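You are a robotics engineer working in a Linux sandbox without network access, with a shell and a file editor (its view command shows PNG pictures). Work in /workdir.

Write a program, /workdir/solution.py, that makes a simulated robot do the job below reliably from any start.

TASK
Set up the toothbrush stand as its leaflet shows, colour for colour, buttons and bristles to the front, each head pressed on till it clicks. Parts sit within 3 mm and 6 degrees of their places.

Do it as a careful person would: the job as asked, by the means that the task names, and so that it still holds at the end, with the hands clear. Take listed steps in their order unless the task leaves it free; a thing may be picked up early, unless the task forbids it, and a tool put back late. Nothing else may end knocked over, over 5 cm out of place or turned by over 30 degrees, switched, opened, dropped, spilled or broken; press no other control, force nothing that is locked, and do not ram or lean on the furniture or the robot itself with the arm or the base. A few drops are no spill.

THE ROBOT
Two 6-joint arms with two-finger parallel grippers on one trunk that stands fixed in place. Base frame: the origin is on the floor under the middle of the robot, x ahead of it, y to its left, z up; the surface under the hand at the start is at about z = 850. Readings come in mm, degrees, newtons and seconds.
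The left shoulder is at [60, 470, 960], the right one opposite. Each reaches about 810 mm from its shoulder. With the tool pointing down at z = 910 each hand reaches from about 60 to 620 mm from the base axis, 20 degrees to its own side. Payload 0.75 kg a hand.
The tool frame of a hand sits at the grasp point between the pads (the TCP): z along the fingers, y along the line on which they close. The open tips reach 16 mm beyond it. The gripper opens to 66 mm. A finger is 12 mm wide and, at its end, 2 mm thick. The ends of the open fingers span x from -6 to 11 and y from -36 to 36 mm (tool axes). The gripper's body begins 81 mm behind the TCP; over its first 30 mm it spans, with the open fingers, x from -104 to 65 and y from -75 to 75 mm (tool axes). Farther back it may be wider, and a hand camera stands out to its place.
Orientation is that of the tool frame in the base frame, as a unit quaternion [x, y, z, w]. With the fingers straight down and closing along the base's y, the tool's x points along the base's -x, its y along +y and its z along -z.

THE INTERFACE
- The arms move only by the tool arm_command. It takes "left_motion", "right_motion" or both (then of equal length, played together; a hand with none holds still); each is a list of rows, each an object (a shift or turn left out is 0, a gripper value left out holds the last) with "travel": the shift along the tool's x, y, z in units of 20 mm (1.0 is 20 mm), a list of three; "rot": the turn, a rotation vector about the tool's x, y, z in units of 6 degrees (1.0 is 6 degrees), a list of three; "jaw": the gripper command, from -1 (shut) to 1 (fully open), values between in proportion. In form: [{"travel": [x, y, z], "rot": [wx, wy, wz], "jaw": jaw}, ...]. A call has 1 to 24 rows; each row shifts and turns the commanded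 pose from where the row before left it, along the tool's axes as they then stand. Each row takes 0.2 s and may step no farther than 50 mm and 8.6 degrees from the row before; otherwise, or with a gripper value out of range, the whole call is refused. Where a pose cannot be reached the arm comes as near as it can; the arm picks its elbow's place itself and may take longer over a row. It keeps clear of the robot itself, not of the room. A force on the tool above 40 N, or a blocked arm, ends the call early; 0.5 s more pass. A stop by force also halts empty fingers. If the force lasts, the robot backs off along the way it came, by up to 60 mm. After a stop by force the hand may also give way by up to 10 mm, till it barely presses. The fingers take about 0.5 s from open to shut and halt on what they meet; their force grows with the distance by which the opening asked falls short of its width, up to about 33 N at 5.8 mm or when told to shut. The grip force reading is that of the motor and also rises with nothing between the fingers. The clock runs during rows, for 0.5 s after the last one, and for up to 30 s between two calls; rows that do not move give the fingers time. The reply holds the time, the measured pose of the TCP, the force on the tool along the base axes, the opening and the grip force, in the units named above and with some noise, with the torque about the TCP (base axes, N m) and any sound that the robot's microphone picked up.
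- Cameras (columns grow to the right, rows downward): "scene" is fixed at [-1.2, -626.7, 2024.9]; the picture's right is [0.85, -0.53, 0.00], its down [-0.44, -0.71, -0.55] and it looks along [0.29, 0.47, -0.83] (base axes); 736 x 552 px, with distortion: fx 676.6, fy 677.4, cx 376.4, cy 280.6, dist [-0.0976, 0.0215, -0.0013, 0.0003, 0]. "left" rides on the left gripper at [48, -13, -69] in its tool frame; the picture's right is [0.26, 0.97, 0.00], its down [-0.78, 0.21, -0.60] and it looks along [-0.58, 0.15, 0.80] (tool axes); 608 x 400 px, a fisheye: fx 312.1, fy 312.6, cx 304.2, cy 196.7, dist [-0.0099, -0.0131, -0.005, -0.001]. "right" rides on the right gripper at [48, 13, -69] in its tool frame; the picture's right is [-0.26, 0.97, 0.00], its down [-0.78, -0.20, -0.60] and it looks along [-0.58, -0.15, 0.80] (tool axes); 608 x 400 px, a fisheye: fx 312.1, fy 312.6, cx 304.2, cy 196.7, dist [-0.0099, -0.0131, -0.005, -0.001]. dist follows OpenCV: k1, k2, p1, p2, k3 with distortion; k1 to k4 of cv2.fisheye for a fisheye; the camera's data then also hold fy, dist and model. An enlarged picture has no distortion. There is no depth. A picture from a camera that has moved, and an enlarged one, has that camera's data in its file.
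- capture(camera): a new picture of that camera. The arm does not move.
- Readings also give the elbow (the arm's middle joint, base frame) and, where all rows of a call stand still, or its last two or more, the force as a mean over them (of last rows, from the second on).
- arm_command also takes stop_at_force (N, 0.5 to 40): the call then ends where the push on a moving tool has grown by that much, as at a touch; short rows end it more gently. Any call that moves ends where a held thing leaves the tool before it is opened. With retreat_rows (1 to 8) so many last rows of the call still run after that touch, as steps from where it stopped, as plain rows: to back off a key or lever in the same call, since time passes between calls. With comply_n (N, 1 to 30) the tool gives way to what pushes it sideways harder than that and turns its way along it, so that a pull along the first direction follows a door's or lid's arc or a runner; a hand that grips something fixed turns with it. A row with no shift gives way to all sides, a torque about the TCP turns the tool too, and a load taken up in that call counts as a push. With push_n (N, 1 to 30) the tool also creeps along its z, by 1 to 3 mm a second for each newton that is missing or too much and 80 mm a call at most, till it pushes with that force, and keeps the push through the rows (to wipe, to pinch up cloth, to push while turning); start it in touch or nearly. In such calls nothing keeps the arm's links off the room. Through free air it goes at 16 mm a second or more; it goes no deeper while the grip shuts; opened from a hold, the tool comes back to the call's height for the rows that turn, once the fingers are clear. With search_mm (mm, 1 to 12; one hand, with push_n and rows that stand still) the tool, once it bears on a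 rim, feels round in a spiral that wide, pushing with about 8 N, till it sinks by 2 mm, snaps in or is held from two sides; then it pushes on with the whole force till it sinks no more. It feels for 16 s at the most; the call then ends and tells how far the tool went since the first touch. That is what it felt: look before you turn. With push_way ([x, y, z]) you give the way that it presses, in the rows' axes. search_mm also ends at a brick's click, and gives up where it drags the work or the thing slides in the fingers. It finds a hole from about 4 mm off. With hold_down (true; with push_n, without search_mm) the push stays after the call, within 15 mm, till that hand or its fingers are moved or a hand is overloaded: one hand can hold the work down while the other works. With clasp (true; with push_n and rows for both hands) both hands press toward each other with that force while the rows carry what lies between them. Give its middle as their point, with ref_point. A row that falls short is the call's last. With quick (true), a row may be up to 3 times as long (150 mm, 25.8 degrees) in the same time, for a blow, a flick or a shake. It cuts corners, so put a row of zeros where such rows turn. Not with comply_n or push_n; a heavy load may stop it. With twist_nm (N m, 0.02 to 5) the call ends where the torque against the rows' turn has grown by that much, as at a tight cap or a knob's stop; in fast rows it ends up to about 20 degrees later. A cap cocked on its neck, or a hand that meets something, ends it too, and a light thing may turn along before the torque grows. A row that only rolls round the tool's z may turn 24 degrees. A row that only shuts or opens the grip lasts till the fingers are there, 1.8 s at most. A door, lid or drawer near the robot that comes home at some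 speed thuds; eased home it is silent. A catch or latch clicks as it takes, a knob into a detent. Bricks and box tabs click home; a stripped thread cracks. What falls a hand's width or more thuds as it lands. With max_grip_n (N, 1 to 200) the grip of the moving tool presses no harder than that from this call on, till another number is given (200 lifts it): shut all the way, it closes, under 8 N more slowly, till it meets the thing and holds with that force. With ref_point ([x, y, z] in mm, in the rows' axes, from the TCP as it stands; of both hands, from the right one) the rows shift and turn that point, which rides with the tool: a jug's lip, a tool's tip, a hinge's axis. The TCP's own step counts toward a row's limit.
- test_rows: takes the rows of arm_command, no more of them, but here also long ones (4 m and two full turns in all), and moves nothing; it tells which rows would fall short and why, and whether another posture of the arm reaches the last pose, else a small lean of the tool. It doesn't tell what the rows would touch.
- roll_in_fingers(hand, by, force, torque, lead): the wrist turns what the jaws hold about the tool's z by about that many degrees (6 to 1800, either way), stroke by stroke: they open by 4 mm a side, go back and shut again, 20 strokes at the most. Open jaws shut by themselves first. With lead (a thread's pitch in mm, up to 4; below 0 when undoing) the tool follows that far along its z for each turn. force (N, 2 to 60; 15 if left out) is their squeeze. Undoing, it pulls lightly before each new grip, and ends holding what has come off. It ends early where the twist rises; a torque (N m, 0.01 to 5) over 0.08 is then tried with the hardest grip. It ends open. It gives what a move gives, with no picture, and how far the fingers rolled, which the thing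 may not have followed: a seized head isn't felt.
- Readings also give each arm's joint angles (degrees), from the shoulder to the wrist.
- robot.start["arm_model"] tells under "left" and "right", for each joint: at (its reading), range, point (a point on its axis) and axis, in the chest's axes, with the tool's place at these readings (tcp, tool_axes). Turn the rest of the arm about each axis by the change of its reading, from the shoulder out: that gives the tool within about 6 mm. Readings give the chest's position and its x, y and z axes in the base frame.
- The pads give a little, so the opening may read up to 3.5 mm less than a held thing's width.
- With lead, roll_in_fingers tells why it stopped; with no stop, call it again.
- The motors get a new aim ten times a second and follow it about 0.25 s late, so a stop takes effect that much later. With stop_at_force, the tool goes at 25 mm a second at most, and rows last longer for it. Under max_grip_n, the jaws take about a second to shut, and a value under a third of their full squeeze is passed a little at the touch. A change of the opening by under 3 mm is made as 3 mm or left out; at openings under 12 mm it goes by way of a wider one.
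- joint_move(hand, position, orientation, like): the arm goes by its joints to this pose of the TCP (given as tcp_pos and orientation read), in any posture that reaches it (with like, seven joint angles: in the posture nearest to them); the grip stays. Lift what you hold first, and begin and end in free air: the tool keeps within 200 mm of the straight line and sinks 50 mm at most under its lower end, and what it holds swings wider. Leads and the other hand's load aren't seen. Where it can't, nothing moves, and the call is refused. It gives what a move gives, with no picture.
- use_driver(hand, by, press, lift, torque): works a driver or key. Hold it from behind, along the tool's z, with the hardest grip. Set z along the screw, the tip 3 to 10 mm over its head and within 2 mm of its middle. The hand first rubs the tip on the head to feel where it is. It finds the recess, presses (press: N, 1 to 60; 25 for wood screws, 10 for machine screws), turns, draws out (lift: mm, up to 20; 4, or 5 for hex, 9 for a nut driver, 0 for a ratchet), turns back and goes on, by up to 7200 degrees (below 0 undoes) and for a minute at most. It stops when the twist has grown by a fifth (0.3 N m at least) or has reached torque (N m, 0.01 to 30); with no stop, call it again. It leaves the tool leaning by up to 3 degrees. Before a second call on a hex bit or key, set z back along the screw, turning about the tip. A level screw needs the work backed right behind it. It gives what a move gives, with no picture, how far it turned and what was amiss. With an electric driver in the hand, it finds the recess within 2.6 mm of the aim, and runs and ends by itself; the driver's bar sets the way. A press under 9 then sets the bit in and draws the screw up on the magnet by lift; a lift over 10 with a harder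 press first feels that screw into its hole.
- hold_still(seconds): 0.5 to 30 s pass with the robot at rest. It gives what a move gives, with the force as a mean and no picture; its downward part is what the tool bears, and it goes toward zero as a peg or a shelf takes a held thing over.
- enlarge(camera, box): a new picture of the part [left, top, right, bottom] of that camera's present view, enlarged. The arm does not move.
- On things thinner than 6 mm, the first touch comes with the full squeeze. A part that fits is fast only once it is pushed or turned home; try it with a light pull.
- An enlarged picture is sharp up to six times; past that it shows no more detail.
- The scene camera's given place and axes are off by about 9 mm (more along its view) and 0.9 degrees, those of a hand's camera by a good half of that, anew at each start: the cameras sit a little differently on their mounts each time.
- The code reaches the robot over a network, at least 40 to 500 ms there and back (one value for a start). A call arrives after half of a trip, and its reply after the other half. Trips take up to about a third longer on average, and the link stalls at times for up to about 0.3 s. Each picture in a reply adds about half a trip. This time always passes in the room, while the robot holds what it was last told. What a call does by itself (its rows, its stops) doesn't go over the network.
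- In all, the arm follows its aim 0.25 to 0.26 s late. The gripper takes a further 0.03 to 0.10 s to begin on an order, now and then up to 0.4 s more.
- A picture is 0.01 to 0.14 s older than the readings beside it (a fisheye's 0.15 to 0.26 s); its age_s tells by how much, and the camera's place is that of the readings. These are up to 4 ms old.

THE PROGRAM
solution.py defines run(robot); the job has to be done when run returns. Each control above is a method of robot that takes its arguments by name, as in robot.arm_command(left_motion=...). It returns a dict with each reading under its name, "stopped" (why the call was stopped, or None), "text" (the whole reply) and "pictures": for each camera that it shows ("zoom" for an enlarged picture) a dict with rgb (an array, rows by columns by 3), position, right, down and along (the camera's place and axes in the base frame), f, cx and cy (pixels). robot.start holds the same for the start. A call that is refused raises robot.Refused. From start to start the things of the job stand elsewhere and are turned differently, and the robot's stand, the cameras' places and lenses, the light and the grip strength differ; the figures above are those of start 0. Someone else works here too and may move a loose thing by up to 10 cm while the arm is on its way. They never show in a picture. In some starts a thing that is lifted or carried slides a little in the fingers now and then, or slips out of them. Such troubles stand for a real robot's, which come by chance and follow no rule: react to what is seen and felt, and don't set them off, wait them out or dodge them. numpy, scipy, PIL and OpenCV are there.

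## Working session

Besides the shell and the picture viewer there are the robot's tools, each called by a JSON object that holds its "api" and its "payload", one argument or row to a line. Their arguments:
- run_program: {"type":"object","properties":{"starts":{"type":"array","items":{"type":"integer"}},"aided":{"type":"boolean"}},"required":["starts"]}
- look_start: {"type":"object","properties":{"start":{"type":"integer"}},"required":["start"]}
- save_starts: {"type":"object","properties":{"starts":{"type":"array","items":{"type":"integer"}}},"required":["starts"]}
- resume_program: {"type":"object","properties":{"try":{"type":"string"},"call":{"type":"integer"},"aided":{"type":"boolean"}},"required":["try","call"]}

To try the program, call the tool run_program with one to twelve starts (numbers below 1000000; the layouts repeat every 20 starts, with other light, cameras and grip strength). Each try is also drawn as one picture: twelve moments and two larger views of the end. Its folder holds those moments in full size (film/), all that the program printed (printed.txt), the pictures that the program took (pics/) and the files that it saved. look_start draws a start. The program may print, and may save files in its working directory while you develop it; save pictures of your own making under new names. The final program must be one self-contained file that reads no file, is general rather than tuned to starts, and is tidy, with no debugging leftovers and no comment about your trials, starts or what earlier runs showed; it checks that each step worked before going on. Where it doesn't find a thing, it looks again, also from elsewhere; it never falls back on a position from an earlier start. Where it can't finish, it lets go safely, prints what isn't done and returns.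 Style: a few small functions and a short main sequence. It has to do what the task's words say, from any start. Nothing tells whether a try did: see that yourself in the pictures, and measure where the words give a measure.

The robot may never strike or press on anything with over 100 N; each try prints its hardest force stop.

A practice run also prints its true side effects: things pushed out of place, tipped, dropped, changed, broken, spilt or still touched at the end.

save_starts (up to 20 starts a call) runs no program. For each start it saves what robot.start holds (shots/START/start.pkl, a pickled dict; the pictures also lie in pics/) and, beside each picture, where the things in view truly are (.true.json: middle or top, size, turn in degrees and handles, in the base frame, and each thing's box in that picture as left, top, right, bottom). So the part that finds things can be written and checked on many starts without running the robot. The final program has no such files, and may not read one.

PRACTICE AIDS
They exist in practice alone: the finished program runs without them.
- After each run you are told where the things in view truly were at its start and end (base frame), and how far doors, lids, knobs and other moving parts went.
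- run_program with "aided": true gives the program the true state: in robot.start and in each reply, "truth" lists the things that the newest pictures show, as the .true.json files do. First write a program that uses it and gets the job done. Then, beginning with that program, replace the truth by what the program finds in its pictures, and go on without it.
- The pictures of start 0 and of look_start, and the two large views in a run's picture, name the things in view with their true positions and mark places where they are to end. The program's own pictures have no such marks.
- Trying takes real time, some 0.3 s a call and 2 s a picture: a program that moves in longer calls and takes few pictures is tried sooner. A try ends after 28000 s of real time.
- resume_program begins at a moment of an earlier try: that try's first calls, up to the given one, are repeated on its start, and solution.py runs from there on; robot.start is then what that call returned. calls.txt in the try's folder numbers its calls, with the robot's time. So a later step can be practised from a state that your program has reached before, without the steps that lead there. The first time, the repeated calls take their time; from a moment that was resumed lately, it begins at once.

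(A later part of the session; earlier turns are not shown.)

```bash
cd /workdir; cat src/f_world.py src/g_plan.py
```

```text
from e_arm import *  # DEV

# ---------------------------------------------------------------- what is known, and how well

SLACK = doubt(1.0, 0.25)
SLIP = doubt((5, 1.5, 5), (3, 10, 3))  # how a part may have slid in the fingers, in the tool's axes
ROOM = np.array([[225, -640], [690, 560]])


class Belief:
    """The joint covariance of all frames: a Kalman filter that calibrates the arms while it places the parts."""

    def __init__(self, size):
        self.frames, self.cov = [], np.zeros((6 * size, 6 * size))

    def absorb(self, fit, J):
        """Take in a fit of a pose that depends on the unknowns as J tells."""
        link = self.cov @ J.T
        gain = link @ np.linalg.inv(np.eye(6) + fit.information @ (J @ link + fit.error))
        self.cov -= gain @ fit.information @ link.T
        self.cov = (self.cov + self.cov.T) / 2
        for frame in self.frames:
            frame.correct(gain[frame.slot] @ fit.pull)


class Frame:
    """A pose relative to a parent frame, or to the room. Its error is a twist in the parent's axes."""

    def __init__(self, belief, parent=None, local=np.eye(4), spread=np.zeros(6)):
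        self.belief, self.slot = belief, slice(6 * len(belief.frames), 6 * len(belief.frames) + 6)
        belief.frames.append(self)
        self.reset(parent, local, spread)

    def reset(self, parent, local, spread):
        self.parent, self.local = parent, local
        self.forget(0, spread)

    def forget(self, keep, spread, about=np.eye(4)):
        """Keep a share of what is known of the frame and add new doubt, given about a place in its own axes."""
        self.belief.cov[self.slot] *= keep
        self.belief.cov[:, self.slot] *= keep
        L = adjoint(self.local @ about) * spread
        self.belief.cov[self.slot, self.slot] += L @ L.T

    def correct(self, d):
        self.local = nudged(self.local, adjoint(inv(self.local)) @ d)

    @property
    def pose(self):
        return self.parent.pose @ self.local if self.parent else self.local

    def twists(self):
        return adjoint(self.parent.pose) if self.parent else np.eye(6)

    def sway(self):
        """How the frame moves in the room with each of the belief's unknowns."""
        J = self.parent.sway() if self.parent else np.zeros((6, len(self.belief.cov)))
        J[:, self.slot] = self.twists()
        return J

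    def against(self, other):
        """How the frame moves, in its own axes, as seen from another."""
        return adjoint(inv(self.pose)) @ (self.sway() - (other.sway() if other else 0))

    def spread(self, other):
        J = self.against(other)
        return np.sqrt(np.diag(J @ self.belief.cov @ J.T).clip(0))

    def attach(self, parent):
        """Go with another parent from now on."""
        local = inv(parent.pose) @ self.pose if parent else self.pose
        J, cov = adjoint(local) @ self.against(parent), self.belief.cov
        cov[self.slot] = J @ cov
        cov[:, self.slot] = cov @ J.T
        self.parent, self.local = parent, local


class Chain(Frame):
    """An arm's links, whose joints stand off their readings by unknown angles."""

    def __init__(self, belief, motors):
        super().__init__(belief, spread=np.array([1.2, 0.4, 0.4, 3.0, 1.8, 3.5]) * DEG)
        self.motors, self.errors = motors, np.zeros(6)

    def correct(self, d):
        self.errors = self.errors + d

    @property
    def pose(self):
        return self.motors.place(self.motors.q + self.errors)

    def twists(self):
        _, points, axes = linkage(self.motors.shoulder, self.motors.q + self.errors)
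        return np.c_[np.cross(points, axes), axes].T


class Thing(Frame):
    def __init__(self, belief, name, kind):
        super().__init__(belief)
        self.name, self.kind, self.shape = name, kind, kind.shape
        self.known, self.placed, self.turn_known, self.failed_grips = False, False, False, []

    def loosen(self, mm, degrees):
        self.forget(1, doubt(mm, degrees), shift(*self.shape.middle))

    def slip(self, share):
        self.forget(1, share * SLIP, inv(self.local))

    @property
    def middle(self):
        return apply(self.pose, self.shape.middle)


class Arm(Motors):
    """An arm as it truly stands."""

    def __init__(self, robot, hand, belief):
        super().__init__(robot, hand)
        self.lens = Picture(robot.start["pictures"][hand])
        self.mount = inv(self.read) @ self.lens.place
        self.chain = Chain(belief, self)
        self.tool = Frame(belief, self.chain, spread=SLACK)
        self.camera = Frame(belief, self.tool, self.mount, doubt((3.5, 3.5, 6), 0.45))
        self.held, self.clicked = None, False

    def update(self, reply):
        """Take in new readings; the error that the model doesn't explain changes as the arm travels."""
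        before = self.read
        self.note(reply)
        keep = np.exp(-norm(offset(before, self.read) * (1, 1, 1, 200, 200, 200)) / 500)
        self.tool.local = nudged(np.eye(4), keep * offset(np.eye(4), self.tool.local))
        self.tool.forget(keep, np.sqrt(1 - keep ** 2) * SLACK)

    def parts(self):
        return [(PALM, self.tool.pose), (jaws_shape(round(self.width, 1)), self.tool.pose)]

    def joints(self, T):
        """The readings at which the tool truly is at T."""
        return angles(self.shoulder, T @ inv(self.tool.local)) - self.chain.errors

    def truly(self, q):
        return self.place(q + self.chain.errors) @ self.tool.local

    def reach(self, T):
        """The readings for T if the arm gets there, else None."""
        q = self.joints(T)
        return q if (q > LOWEST).all() and (q < HIGHEST).all() else None

    def line(self, T, step=6.0):
        """A straight path from here to T."""
        here = self.tool.pose
        d = offset(here, T)
        n = int(max(norm(d[:3]) / step, norm(d[3:]) * 300 / step)) + 1
        return [self.joints(nudged(here, d * (k + 1) / n)) for k in range(n)]

    def sweep(self, corners):
        """A path from here through joint angles, eased at its corners."""
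        path, last = [], self.q
        for q in corners:
            span = max(norm(self.place(q)[:3, 3] - self.place(last)[:3, 3]) / 26, np.abs(q - last).max() / (4 * DEG))
            n = int(span) + 2
            path += [last + (q - last) * (1 - np.cos(np.pi * (k + 1) / n)) / 2 for k in range(n)]
            last = q
        return path

    def send(self, rows, **options):
        """Play rows; false if the robot stopped them."""
        for first in range(0, len(rows), 24):
            reply = self.robot.arm_command(**{self.hand + "_motion": rows[first:first + 24]}, **options)
            self.update(reply)
            self.clicked = self.clicked or "snap" in reply["text"] or "click" in reply["text"]
            if reply["stopped"]:
                self.rest()
                return False
        return True

    def rest(self):
        """After a stop, tell the arm outright to stay where it is, so that its aim is known again."""
        self.aim = self.q - self.sag(self.q)
        T = self.place(self.aim)
        with contextlib.suppress(self.robot.Refused):
            self.update(self.robot.joint_move(hand=self.hand, position=T[:3, 3].tolist(), like=list(self.posture),
                                              orientation=Rotation.from_matrix(T[:3, :3]).as_quat().tolist()))
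            note("rest", self.read[:3, 3] - self.place(self.aim + self.sag(self.aim))[:3, 3])  # DEV

    def follow(self, path, extra=0.0, free=True):
        done = self.send(self.rows(self.aims(path, extra)) + [{}])
        note("follow", self, path[-1], free)  # DEV
        if done and free:
            self.learn(path[-1])
        return done

    def miss(self, T):
        """How far the fingertips, or the foot of what they hold, are from where they would be at T."""
        points = [(0, 0, 10)] + ([self.held.local[:3, 3]] if self.held else [])
        return norm(apply(T, points) - apply(self.tool.pose, points)).max()

    def settle(self, T, within=0.8, tries=5):
        self.follow(self.line(T))
        for _ in range(tries):
            if self.miss(T) < within:
                break
            self.follow([self.joints(T)])

    def slide(self, d, **options):
        """Shift the aim without turning it, which the robot follows far more finely than a turn."""
        A, n = self.place(self.aim), int(norm(d) / 2) + 1
        self.aim = angles(self.shoulder, shift(*d) @ A)
        return self.send([{"travel": (A[:3, :3].T @ d / n / 20).tolist()}] * n + [{}], **options)

    def slope(self, T):
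        """The way up from T, per mm of height, along which waist, shoulder and elbow each keep their direction."""
        q = self.joints(T)
        d = np.subtract(*[linkage(self.shoulder, a)[1][3] for a in (q - np.array([0.2, 0.45, 0.9, 0, 0, 0]) * DEG, q)])
        return d / d[2]

    def jaws(self, width, **options):
        return self.send([{"jaw": float(np.clip(width / 33 - 1, -1, 1))}, {}], **options)


class View:
    """A picture from a hand's camera, and the fitting of things to it."""

    def __init__(self, world, arm, data):
        self.arm, self.other, self.things, self.fixtures = arm, world.other(arm), world.things, world.fixtures
        self.picture = Picture(data)
        self.lens = inv(arm.read @ arm.mount) @ self.picture.place
        self.jaws = jaws_shape(round(arm.width, 1))

    @property
    def pose(self):
        return self.arm.camera.pose @ self.lens

    def screens(self, thing):
        """What may stand between the camera and a thing."""
        camera = inv(self.pose)
        screens = [(self.jaws, camera @ self.arm.tool.pose, 0.8 + norm(self.arm.camera.spread(self.arm.tool)[:3]))]
        if norm(self.other.tool.pose[:3, 3] - thing.middle) < 250:
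            screens += [(shape, camera @ T, 1.2) for shape, T in self.other.parts()]
        screens += [(shape, camera @ T, 0) for shape, T in self.fixtures if norm(T[:3, 3] - thing.pose[:3, 3]) < 30]
        at = apply(camera, thing.middle)
        for other in self.things:
            there = apply(camera, other.middle)
            apart = np.arccos(np.clip(at @ there / norm(at) / norm(there), -1, 1))
            if other is not thing and other.known and apart < 1.5 * (thing.shape.radius / norm(at) + other.shape.radius / norm(there)):
                screens.append((other.shape, camera @ other.pose, -0.3))
        return screens

    def fit(self, thing, screens=None):
        J = thing.against(self.arm.camera)
        cov = J @ thing.belief.cov @ J.T
        fit = Fit(thing.shape, inv(self.pose) @ thing.pose, cov, self.picture, self.screens(thing) if screens is None else screens)
        return fit, J

    def track(self, thing):
        """True if the thing is about where it was thought to be, False if it isn't, None if the view can't tell."""
        at = apply(inv(self.pose), thing.middle)
        margin = -self.picture.focal[0] * thing.shape.radius / norm(at)
        if norm(at) > 520 or not self.picture.holds(self.picture.project(at), margin) and norm(at) > 200:
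            return None
        fit, J = self.fit(thing)
        note("track", self, thing, fit)  # DEV
        if fit.length < 40:
            return None
        if thing in (self.arm.held, self.other.held) and fit.length > 100 and (fit.edges < 0.75 or fit.surprise > 6):
            fit = self.slid(thing, fit)
        if fit.edges > 0.54 and fit.surprise < 6:
            thing.belief.absorb(fit, J)
            return True
        return False if fit.edges < 0.4 or fit.length > 150 else None

    def slid(self, thing, fit):
        """The fit of a held thing, unless one in which it has slid in the fingers is clearly better."""
        cov = thing.belief.cov.copy()
        thing.slip(1)
        wide, _ = self.fit(thing)
        note("slid", thing.name, *np.round([fit.edges, wide.edges, wide.length / fit.length], 2), offset(fit.T, wide.T) / doubt(1, 1))  # DEV
        if wide.edges > max(fit.edges + 0.12 * (fit.surprise < 6), 0.62) and wide.length > 0.7 * fit.length:
            return wide
        thing.belief.cov = cov
        return fit

    def find(self, thing):
        """Search the whole view for a thing that stands upright."""
        kind, shape = thing.kind, thing.shape
        step = np.clip(np.ptp(shape.solids[0].points, axis=0)[:2].min() / 7, 3, 7)
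        spots = np.mgrid[ROOM[0, 0]:ROOM[1, 0]:step, ROOM[0, 1]:ROOM[1, 1]:step, :1].reshape(3, -1).T
        spots = spots[norm(spots[:, :2] - self.pose[:2, 3]) < 330]
        bodies = [(t.shape.solids[0], inv(t.pose)) for t in self.things if t.known and t is not thing]

        def vacant(points):
            return np.min([np.full(len(points), 9.0)] + [body.distance(apply(T, points)) for body, T in bodies], 0) > 4

        spots = spots[vacant(spots + (0, 0, kind.level + 4))]
        rests = [pose(rz(kind.period * k / kind.tries - np.pi / 2), (0, 0, kind.level)) for k in range(kind.tries)]
        spread = doubt((step, step, 0.3 if shape is BASE else 2.5), (0.2, 0.2, 10 if kind.period else 0))
        best = None
        scan, marks = (edge_sightings, shape.points) if shape is BASE else (sightings, [shape.middle])
        for T in likeliest(scan(shape, rests, spots, self.picture, self.pose), marks, 4):
            thing.reset(None, T, spread)
            fit, _ = self.fit(thing)
            note("find", self, thing, fit)  # DEV
            likely = fit.share > 0.55 and fit.edges > kind.edges and fit.colour > kind.colour
            if likely and vacant(apply(self.pose @ fit.T, [8 * UP]))[0] and (not best or fit.edges + fit.colour > best[0]):
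                best = fit.edges + fit.colour, T
        if best:
            thing.reset(None, best[1], spread)
            fit, J = self.fit(thing)
            thing.forget(1, doubt((300, 300, 0), (0, 0, 90 * bool(kind.period))))
            thing.belief.absorb(fit, J)
            thing.known, thing.turn_known = True, kind.period < 6 and shape is not TUBE or shape is BASE
        return bool(best)

    def find_turn(self, thing):
        """Try a thing at every turn about its axis, and take the one that stands out."""
        period, T, screens = thing.kind.period, inv(self.pose) @ thing.pose, self.screens(thing)
        turns = wrap(np.arange(0, period - DEG, 4 * DEG), period)
        scores = np.array([turn_score(thing.shape, T @ pose(rz(turn)), self.picture, screens) for turn in turns])
        best = turns[scores.argmax()]
        rivals = np.abs(wrap(turns - best, period)) > (14 if thing.shape is HEAD else 35) * DEG
        note("turn", thing.name, *np.round([best / DEG, scores.max(), scores[rivals].max()]))  # DEV
        if scores.max() - scores[rivals].max() > 5 and (abs(best) > 6 * DEG or not thing.turn_known):
            thing.local = thing.local @ pose(rz(best))
            thing.loosen(0.2, (0, 0, 4))
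            thing.turn_known = bool(self.track(thing))
from f_world import *  # DEV

# ---------------------------------------------------------------- keeping clear

def balls(low, high, radius):
    """Balls (x, y, z, r) that fill a box."""
    ticks = [np.linspace(a + radius - 2, b - radius + 2, int((b - a - 2 * radius + 4) / radius / 1.4) + 2) for a, b in zip(low, high)]
    return np.array([(*p, radius) for p in itertools.product(*ticks)])


def finger_balls(side):
    ends = np.vstack([finger(side, False), finger(side, True)[4:]]).reshape(-1, 4, 3)
    corners = np.vstack([np.linspace(a, b, int((a[0, 2] - b[0, 2]) / 5) + 1, endpoint=False) for a, b in zip(ends, ends[1:])])
    points = np.concatenate([corners, (corners + corners[:, [1, 3, 0, 2]]) / 2], 1).reshape(-1, 3)
    return np.c_[points, np.zeros(len(points))]


FINGERS = finger_balls(1), finger_balls(-1)
GRIPPER = np.vstack([balls(*box) for box in BOXES])
RIM = TABLE + 12  # all but the fingers stays above the rims of the trays
SIGHT = np.array([-np.sin(15 * DEG), 0, np.cos(15 * DEG)])  # the way past the fingers from a hand's camera


class Stuck(Exception):
    """Something can't be done."""


class Lost(Stuck):
    """A part isn't where it was thought to be."""


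class World:
    """The arms, the things around them, and ways between them."""

    def __init__(self, robot):
        names = ["base"] + [name for name in KINDS if name not in ("base", "head", "cover")] + ["head", "cover"] * 3
        self.robot, self.belief, self.fixtures = robot, Belief(len(names) + 7), []
        self.left, self.right = Arm(robot, "left", self.belief), Arm(robot, "right", self.belief)
        self.things = [Thing(self.belief, name, KINDS[name]) for name in names]
        self.base, self.probe = self.things[0], Frame(self.belief)

    def named(self, word):
        return [thing for thing in self.things if word in thing.name]

    def other(self, arm):
        return self.right if arm is self.left else self.left

    def obstacles(self, skip):
        hands = [part for arm in (self.left, self.right) if arm not in skip for part in arm.parts()]
        return self.fixtures + hands + [(t.shape, t.pose) for t in self.things if t.known and t not in skip]

    def room(self, arm, path, width, obstacles, load=None, floor=TABLE + 5):
        """The clearance, up to 25 mm, of the arm and its load (points in the tool's axes) at each step of a path."""
        hand = np.vstack([f + (0, side * width / 2, 0, 0) for f, side in zip(FINGERS, (1, -1))] + [GRIPPER])
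        if load is not None:
            hand = np.vstack([hand, np.c_[load, np.zeros(len(load))]])
        points = []
        for q in path:
            T, joints, _ = linkage(arm.shoulder, q + arm.chain.errors)
            points.append(np.vstack([apply(T @ arm.tool.local, hand[:, :3]), np.linspace(joints[3], joints[2], 7)]))
        points, radii = np.array(points), np.r_[hand[:, 3], 45, 50, np.full(5, 38)]
        gaps = np.minimum(points[..., 2] - np.where(radii > 0, RIM + radii, floor), 25)
        for shape, T in obstacles:
            local = apply(inv(T), points)
            near = (np.abs(local - shape.middle) - (shape.high - shape.middle)).max(2) - radii < 25
            if near.any():
                gaps[near] = np.minimum(gaps[near], shape.distance(local[near]) - radii[np.nonzero(near)[1]])
        return gaps.min(1)

    def route(self, arm, goal):
        """Corners of a clear way to the joint angles goal, if any: straight if that will do, else aside and over."""
        load = apply(arm.held.local, arm.held.shape.paint[0]) if arm.held else None
        obstacles, ends = self.obstacles([arm, arm.held]), [arm.truly(q) for q in (arm.q, goal)]
        first, last = self.room(arm, [arm.q, goal], arm.width, obstacles, load, TABLE)
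        lowest, best = min(T[2, 3] for T in ends), (-12, None)

        def via(T, aside, top):
            home = arm.shoulder[:2] - T[:2, 3]
            d = (0 * home, -50 * T[:2, 2], (-70, 0), -110 * T[:2, 2], (-130, 0), 130 * home / norm(home))[aside]
            tries = (arm.reach(shift(*d, z) @ T) for z in np.arange(max(top - T[2, 3], 0), -1, -20))
            return next(([q] for q in tries if q is not None), [])

        for out, back, rise in sorted(itertools.product(range(6), range(6), (0, 40, 90, 150, 220, 290)), key=lambda c: np.dot(c, (40, 40, 1))):
            corners = [arm.q, *via(ends[0], out, lowest + rise), *via(ends[1], back, lowest + rise), goal]
            path = np.vstack([np.linspace(a, b, int(np.abs(a - b).max() / (2 * DEG)) + 2) for a, b in zip(corners, corners[1:])])
            run = np.cumsum(np.r_[0, norm(np.diff([arm.place(q)[:3, 3] for q in path], axis=0))])
            needed = np.minimum(20, np.minimum(first + 0.15 * run, last + 0.15 * (run[-1] - run)))
            spare = (self.room(arm, path, arm.width, obstacles, load, TABLE) - needed).min()
            if spare > best[0]:
                best = spare, [b for a, b in zip(corners, corners[1:]) if np.abs(a - b).max() > 0.2 * DEG or b is goal]
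            if spare > -2:
                break
        self.spare = best[0]  # DEV
        return best[1]

    def visit(self, arm, poses):
        """Go to the first of the poses to which there is a clear way; false if there is none."""
        corners = next(filter(None, (self.route(arm, arm.joints(T)) for T in itertools.islice(poses, 12))), None)
        if corners and not arm.follow(arm.sweep(corners)):
            raise Stuck(f"the {arm.hand} arm was stopped on its way")
        return bool(corners)

    def move(self, arm, T):
        if not self.visit(arm, [T]):
            raise Stuck(f"the {arm.hand} arm has no clear way")

    def park(self, arm):
        T = aimed((260, 490 * arm.side, 1190), 0, 10 * DEG)
        if arm.miss(T) > 40:
            self.move(arm, T)

    def viewpoints(self, arm, point, distance, azimuth, tilt, skip=()):
        """Clear poses from which the camera sees a point, the nearest to a wanted direction first."""
        obstacles = self.obstacles([arm, arm.held])
        turns = itertools.product(np.arange(-90, 91, 15), np.arange(-60, 61, 10), (1, 1.25, 1.5))
        for a, t, far in sorted(turns, key=lambda c: np.hypot(c[0] / 2, c[1]) + 60 * c[2]):
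            T = aimed((0, 0, 0), azimuth + a * DEG, tilt + t * DEG)
            T[:3, 3] = point - apply(T, arm.mount[:3, 3] + far * distance * SIGHT)
            q, eye = arm.reach(T), apply(T, arm.mount[:3, 3])
            if q is None or strain(q) > 1 or self.room(arm, [q], arm.width, obstacles)[0] < 20:
                continue
            if not any(shape.hides(apply(inv(S), [point]), apply(inv(S), eye), 3)[0] for shape, S in self.obstacles([arm, *skip])):
                yield T

    def view(self, arm, around=None, radius=0):
        """A picture from a hand's camera: all that it sees, or enlarged around a point."""
        if around is None:
            return View(self, arm, self.robot.capture(camera=arm.hand)["pictures"][arm.hand])
        at, lens = apply(inv(arm.camera.pose), around), arm.lens
        half = np.clip(lens.focal[0] * radius / norm(at), 45, 190)
        middle = lens.project(at).clip(half, lens.size - 1 - half)
        box = np.r_[middle - half, middle + half].round().astype(int).tolist()
        return View(self, arm, self.robot.enlarge(camera=arm.hand, box=box)["pictures"]["zoom"])

    def look(self, arm, around=None, radius=0):
        """Take a picture and follow all things in it; view.seen tells which are there and which are not."""
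        view = self.view(arm, around, radius)
        note("shot", self)  # DEV
        view.seen = {t: view.track(t) for t in sorted(self.things, key=lambda t: -t.shape.radius) if t.known}
        note("view", view)  # DEV
        return view


def strain(q):
    """How awkward a posture is: 0 at ease, over 1 near a limit or a singular wrist."""
    elbow, roll, pitch = q[2:5] / DEG
    return max((45 - elbow) / 18, (35 - pitch) / 18, (pitch - 100) / 17, (abs(roll) - 100) / 45, 0)
```

```bash
cd /workdir; cat src/h_survey.py src/i_base.py src/k_main.py
```

```text
from g_plan import *  # DEV

# ---------------------------------------------------------------- finding things

def sees(world, arm, point, distance, azimuth, tilt, skip=()):
    world.visit(arm, world.viewpoints(arm, point, distance, azimuth, tilt, skip))
    return world.look(arm)


def find_fingers(world, view):
    """Tie a camera to the fingers that it shows."""
    jaws = world.probe
    jaws.reset(view.arm.tool, np.eye(4), doubt(0.25, 0.2))
    jaws.shape = view.jaws
    fit, J = view.fit(jaws, [])
    note("track", view, jaws, fit)  # DEV
    if fit.edges > 0.55:
        world.belief.absorb(fit, J)


def calibrate(world, arm):
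    """Find the base and view it from several sides, which tells how the arm truly stands."""
    base, side = world.base, arm.side
    for x, y, azimuth in ((420, 0, -35), (440, -70, -35), (400, 70, -20), (480, 0, -60), (370, -60, -10)):
        view = sees(world, arm, np.array([x, y * side, TABLE]), 370, azimuth * side * DEG, 10 * DEG, world.things)
        found = view.seen.get(base) or view.find(base)
        note("view", view)  # DEV
        if found:
            break
    else:
        raise Stuck("the base isn't to be seen")
    for distance, azimuth, tilt in ((300, -65, 0), (290, -35, 35), (300, 5, 15)):
        view = sees(world, arm, base.middle, distance, azimuth * side * DEG, tilt * DEG, [base])
    find_fingers(world, view)


def own_parts(world, arm):
    return [t for t in world.things[1:] if (t.name == "bar" or " " in t.name) == (arm is world.left)]


def survey(world, arm):
    """Find the parts on an arm's side of the table."""
    for x, y, azimuth, tilt in ((440, 250, -10, 10), (420, 360, 10, 10), (350, 220, -20, 0), (520, 270, -50, 0), (380, 70, -30, 0),
                                (520, 350, 20, 10), (330, 340, 20, 10), (430, 470, 0, 0), (500, 150, -30, 20), (400, 280, 45, 25)):
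        missing = [t for t in own_parts(world, arm) if not t.known]
        if not missing:
            return
        view = sees(world, arm, np.array([x, y * arm.side, TABLE]), 370, azimuth * arm.side * DEG, tilt * DEG, world.things)
        for thing in missing:
            view.find(thing)
        note("view", view)  # DEV


def furnish(world):
    """Work out from the parts where the trays' collars and the leaflet stand, and where the base has room."""
    if not all(t.known for t in world.named("handle") + world.named("head")):
        raise Stuck("not all handles and heads are to be seen")
    handles, heads = (np.array(sorted((t.pose[:3, 3] for t in world.named(word)), key=lambda p: p[1])) for word in ("handle", "head"))
    trays = [pose(rz(heading(row[2] - row[0]) - np.pi / 2), (*row.mean(0)[:2], TRAY)) for row in (handles, heads)]
    world.fixtures += [(COLLAR, shift(x, y, TABLE)) for x, y, _ in [*handles, apply(trays[1], (154, -33, 0))]]
    world.spots = np.vstack([apply(trays[0], [(-72, y, 0) for y in (-60, 0, 60)]),
                             apply(trays[1], [(x, y, 0) for x in (-15, 40, 95) for y in (-90, -30, 30, 75)])])
    world.bar_spot = trays[0] @ pose(rz(np.pi / 2), (-72, 0, 0))
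    x, left, right = np.median(handles[:, 0]), handles[0, 1] - 46, heads[2, 1] + 42
    middle, spare = (left + right) / 2, max((left - right) / 2 - BASE.radius - 14, 0)
    y = np.clip(-25, middle - spare, middle + spare)
    world.pivot, world.site = np.array([x - 20, middle, TABLE]), np.array([x - 80, y, TABLE])
    world.fixtures.append((LEAFLET, shift(max(x + 140, apply(world.base.pose, BASE.points)[:, 0].max()), middle, TABLE)))


def locate(world, thing):
    """Look at a part from near by, and from other sides till it is clear where it is and which way it faces."""
    arm = world.left if thing.middle[1] > world.site[1] else world.right
    world.park(world.other(arm))
    thing.loosen((3, 3, 0.3), (0.2, 0.2, 3))
    for azimuth in (-10, -45, 25, -70, 55):
        if not thing.known:
            survey(world, arm)
        if not thing.known:
            break
        view = sees(world, arm, thing.middle, 230, azimuth * arm.side * DEG, 35 * DEG, [thing])
        if view.seen[thing] is False:
            thing.known = False
            view.find(thing)
            note("MOVED", thing.name, thing.known, thing.pose[:3, 3])  # DEV
        elif view.seen[thing]:
            if not thing.turn_known:
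                world.look(arm, thing.middle, thing.shape.radius).find_turn(thing)
            if thing.turn_known:
                return
    raise Stuck(f"the {thing.name} isn't clearly to be seen")
from h_survey import *  # DEV

# ---------------------------------------------------------------- facing the base towards the robot

FACING = -np.pi / 2
MARGIN = 14  # how much wider than a part the jaws open
DRAG, DOWN = 10.0, 2.5  # N that it takes to slide the base, and that keep the fingers from riding up


def across(at, height, side, tilt):
    """The hand in the base's axes, with its lowest corners across a pocket."""
    return aimed((*at, DECK + height), side * DEG, tilt * DEG) @ shift(-7.2, 0, -16.5)


def best_hold(world, holds, width, poses, leads):
    """The arm, hold and path that take the base through most of the poses; the hand turns ahead by the leads."""
    others, best = world.obstacles([world.left, world.right, world.base]), (2, None)

    def free(arm, T, hand):
        q = arm.reach(T @ hand)
        return q is not None and strain(q) < 0.7 and world.room(arm, [q], width, others)[0] > 4

    for arm, hold in itertools.product((world.left, world.right), holds):
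        hands = [shift(z=45) @ hold] + [pose(rz(lead) @ hold[:3, :3], hold[:3, 3]) for lead in leads]
        steps = list(itertools.takewhile(lambda s: free(arm, *s), zip(poses[:1] + poses, hands)))
        path = [arm.joints(T @ hand) for T, hand in steps]
        if path:
            merit = len(path) - max(map(strain, path)) - 10 * abs(lean(hold) - 155 * DEG)
            best = max(best, (merit, (arm, hold, path[1:])), key=lambda b: b[0])
    if not best[1]:
        raise Stuck("the base's pockets are out of reach")
    return best[1]


def take_hold(world, arm, hold, span):
    """Shut the fingers on a pocket of that span; false if it isn't there."""
    world.park(world.other(arm))
    arm.jaws(span + MARGIN)
    world.move(arm, shift(z=45) @ world.base.pose @ hold)
    for height in (16, 0):
        if world.look(arm).seen[world.base] is False:
            return False
        arm.settle(shift(z=height) @ world.base.pose @ hold, 1.2, 3)
    arm.jaws(0, max_grip_n=200)
    note("grip", arm.width)  # DEV
    return abs(arm.width - span) < 5


def stroke(world, holds, span, poses, leads, push):
    """Take the base through the poses for as long as the fingers keep their hold, then look where it has got to."""
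    arm, hold, path = best_hold(world, holds, span + MARGIN, poses, leads)
    note("stroke", arm.hand, round(heading(hold[:, 2]) / DEG), round(180 - lean(hold) / DEG), len(path), len(poses))  # DEV
    if take_hold(world, arm, hold, span):
        level = arm.tool.pose[2, 3]
        for steps in np.array_split(np.arange(len(path)), len(path) // 3 + 1):
            part = [path[k] for k in steps]
            done = arm.follow(part, [arm.give(q, push - DOWN * UP, arm.place(q)[:3, 3]) for q in part], free=False)
            note("drag", steps[-1], arm.width, round(arm.tool.pose[2, 3] - level, 1), (inv(arm.place(part[-1])) @ arm.read)[:3, 3], arm.force)  # DEV
            if not done or abs(arm.width - span) > 9 or arm.tool.pose[2, 3] > level + 7:
                break
        world.base.reset(None, poses[steps[-1]], doubt((8, 8, 0.3), (0.1, 0.1, 8)))
        arm.follow([arm.q], free=False)
    arm.jaws(span + MARGIN)
    arm.follow(arm.line(shift(z=50) @ arm.tool.pose, 12))
    see_base(world, arm)


def see_base(world, arm):
    for azimuth in (-40, -10, -70):
        view = sees(world, arm, world.base.middle, 300, azimuth * arm.side * DEG, 20 * DEG, world.things)
        if view.seen[world.base] or view.find(world.base):
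            note("base", world.base.pose[:3, 3], heading(world.base.pose[:, 0]) / DEG)  # DEV
            return
    raise Stuck("the base isn't to be seen")


def slide_base(world, to):
    """Draw the base to a place by the tube's socket."""
    holds = [across(TUBE_AT, 5, side, tilt) for side in range(0, 360, 20) for tilt in (15, 25, 35, 45)]
    for _ in range(4):
        way = to - world.base.pose[:3, 3]
        if norm(way) < 16:
            return
        poses = [shift(*way * s) @ world.base.pose for s in np.linspace(0, 1, int(norm(way) / 6) + 3)]
        stroke(world, holds, 39.6, poses, np.zeros(len(poses)), DRAG * way / norm(way))


def turn_base(world):
    """Turn the base to face the robot, with the fingers on the floss pocket like a spanner on a nut."""
    holds = [across(FLOSS_AT, 1.5, side, tilt) for side in (0, 180) for tilt in (10, 18, 25, 32, 40)]
    for _ in range(14):
        turn = wrap(FACING - heading(world.base.pose[:, 0]))
        if abs(turn) < 8 * DEG:
            return
        slide_base(world, world.pivot)
        turn = wrap(FACING - heading(world.base.pose[:, 0]))
        turns = np.r_[np.zeros(4), np.linspace(0, min(abs(turn), 60 * DEG), int(min(abs(turn) / DEG, 60) / 4) + 2)]
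        leads = np.minimum(np.minimum(5 * np.arange(len(turns)), 20) * DEG + turns / 2, 32 * DEG)
        poses = [world.base.pose @ pose(rz(np.sign(turn) * a)) for a in turns]
        stroke(world, holds, 25.5, poses, np.sign(turn) * leads, 0 * UP)
from j_pick import *  # DEV

# ---------------------------------------------------------------- the job

BRUSHES = ("pink", "green", 65), ("white", "blue", -65), ("black", "yellow", 0)  # handle, ring and place along the bar
POCKETS = ("cup", CUP_AT), ("tube", TUBE_AT), ("floss", FLOSS_AT)


def easiest(world, things, host, seat):
    return min((Job(world, arm, thing, host, seat) for arm in (world.left, world.right) for thing in things), key=lambda job: job.cost)


def relay(world, things, host, seat, limit):
    """The job that sets one of the things down where a second grip gets it to the seat for less than the limit."""
    best = None
    for thing in things:
        start, others = thing.local, world.obstacles([world.left, world.right, thing])
        room = np.min([shape.distance(apply(inv(T), world.spots + 12 * UP)) for shape, T in others], 0)
        spots = [world.spots[i] for i in np.argsort(-room)[:8] if room[i] > thing.shape.high[0] + 12]
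        for spot, turn in itertools.product(spots, np.arange(0, thing.kind.period or 1, (thing.kind.period or 4) / 4)):
            there = pose(rz(turn), spot)
            thing.local = there
            second = easiest(world, [thing], host, seat).cost
            thing.local = start
            if second < limit:
                job = easiest(world, [thing], None, there)
                if max(job.cost, second) < limit:
                    best, limit = job, max(job.cost, second)
            if limit < 2.5:
                return best
    return best


def put(world, word, host, seat):
    """Bring a part of a sort to a seat, with a change of grip on the way if no one grip suits both ends."""
    for thing in world.named(word):  # DEV
        if thing.placed and thing.parent is host and norm(thing.local[:3, 3] - seat[:3, 3]) < 9:  # DEV
            return thing  # DEV
    things = [thing for thing in world.named(word) if not thing.placed]
    for _ in range(6):
        for thing in things:
            locate(world, thing)
        job = direct = easiest(world, things, host, seat)
        if direct.cost > 6:
            job = relay(world, things, host, seat, direct.cost - 2) or direct
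        if job.cost >= HOPELESS:
            raise Stuck(f"the {word} is out of reach")
        if job.do() and job is direct:
            return job.thing
        things = [job.thing]
    raise Stuck(f"the {word} can't be put in its place")


def yaw_on(thing, host):
    return heading((inv(host.pose) @ thing.pose)[:, 0])


def look_from_front(world, height):
    """A view of the stand from each hand."""
    point = apply(world.base.pose, (*ROW, height))
    for arm in (world.left, world.right):
        world.visit(arm, world.viewpoints(arm, point, 250, -30 * arm.side * DEG, 50 * DEG, world.things))
    return [world.look(arm) for arm in (world.left, world.right)]


def true_up(world, head):
    """Turn a handle with its head in the bar, if need be, so that both face the front."""
    handle, bar = head.parent, head.parent.parent
    handle.loosen(0.2, (0.3, 0.3, 3))
    head.loosen(0.1, (0.1, 0.1, 2))
    look_from_front(world, 150)
    for arm, (thing, height) in itertools.product((world.left, world.right), ((handle, 98), (head, 60))):
        world.look(arm, apply(thing.pose, height * UP), 30).find_turn(thing)
    yaws = np.array([yaw_on(thing, world.base) for thing in (handle, head)])
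    note("yaws", handle.name, yaws / DEG)  # DEV
    if np.abs(yaws).max() > 3.5 * DEG and abs(yaws.mean()) > 2 * DEG:
        job = easiest(world, [handle], bar, handle.local @ pose(rz(-yaws.mean())))
        if job.cost < HOPELESS:
            try:
                job.grasp()
                job.insert(is_in=True)
            except Stuck:
                job.arm.jaws(job.width + MARGIN)


def look_around(world):
    if world.fixtures:  # DEV
        return  # DEV
    world.park(world.left)
    for arm in (world.right, world.left):
        calibrate(world, arm)
        survey(world, arm)
        world.park(arm)
    note("unknown", [t.name for t in world.things if not t.known])  # DEV
    furnish(world)
    note("mark", world, "surveyed")  # DEV


def face_base(world):
    if world.named("bar")[0].placed:  # DEV
        return  # DEV
    if norm(world.named("bar")[0].pose[:2, 3] - world.pivot[:2]) < 170:
        put(world, "bar", None, world.bar_spot)
    turn_base(world)
    slide_base(world, world.site)
    note("mark", world, "faced")  # DEV


def set_up(world):
    base = world.base
    bar = put(world, "bar", base, shift(*ROW, DECK))
    bar.local = bar.local @ pose(rz(np.pi * (bar.local[0, 0] < 0)))
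    handles = [put(world, f"{colour} handle", bar, shift(x)) for colour, _, x in BRUSHES]
    for k in (0, 2, 1):
        put(world, f"{BRUSHES[k][1]} ring", handles[k], shift(z=136))
    heads = [put(world, "head", handles[k], pose(rz(-yaw_on(handles[k], base) / 2), 145 * UP)) for k in (1, 2, 0)]
    for head in heads:
        if any(t.placed for t in world.named("cover")):  # DEV
            break  # DEV
        true_up(world, head)
    note("mark", world, "trued")  # DEV
    for head in heads:
        put(world, "cover", head, shift(0, -3.75, 54.3) @ pose(rz(-yaw_on(head, base) / 2)))
    for word, at in POCKETS:
        put(world, word, base, shift(*at, DECK))


def inspect(world):
    views = look_from_front(world, 110)
    for thing in world.things[1:]:
        answers = [view.seen[thing] for view in views]
        thing.placed = any(answers) or False not in answers


def let_go(world, arm):
    """Set down what a hand still holds, and take the hand away."""
    if arm.held:
        arm.slide((TABLE - 10 - arm.held.pose[2, 3]) * UP, stop_at_force=10)
        arm.jaws(66)
        arm.held = None
        arm.follow(arm.line(arm.tool.pose @ shift(z=-50)))
    world.park(arm)


def run(robot):
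    world = World(robot)
    world = note("world", world) or world  # DEV
    try:
        look_around(world)
        face_base(world)
        set_up(world)
        inspect(world)
    except (Stuck, robot.Refused) as trouble:
        note("FAIL", __import__("traceback").format_exc())  # DEV
        print(f"Stopped: {trouble}.")
    for arm in (world.left, world.right):
        with contextlib.suppress(Stuck, robot.Refused):
            let_go(world, arm)
    undone = [thing.name for thing in world.things[1:] if not thing.placed]
    print("Not in place: " + ", ".join(undone) if undone else "The stand is set up.")
```

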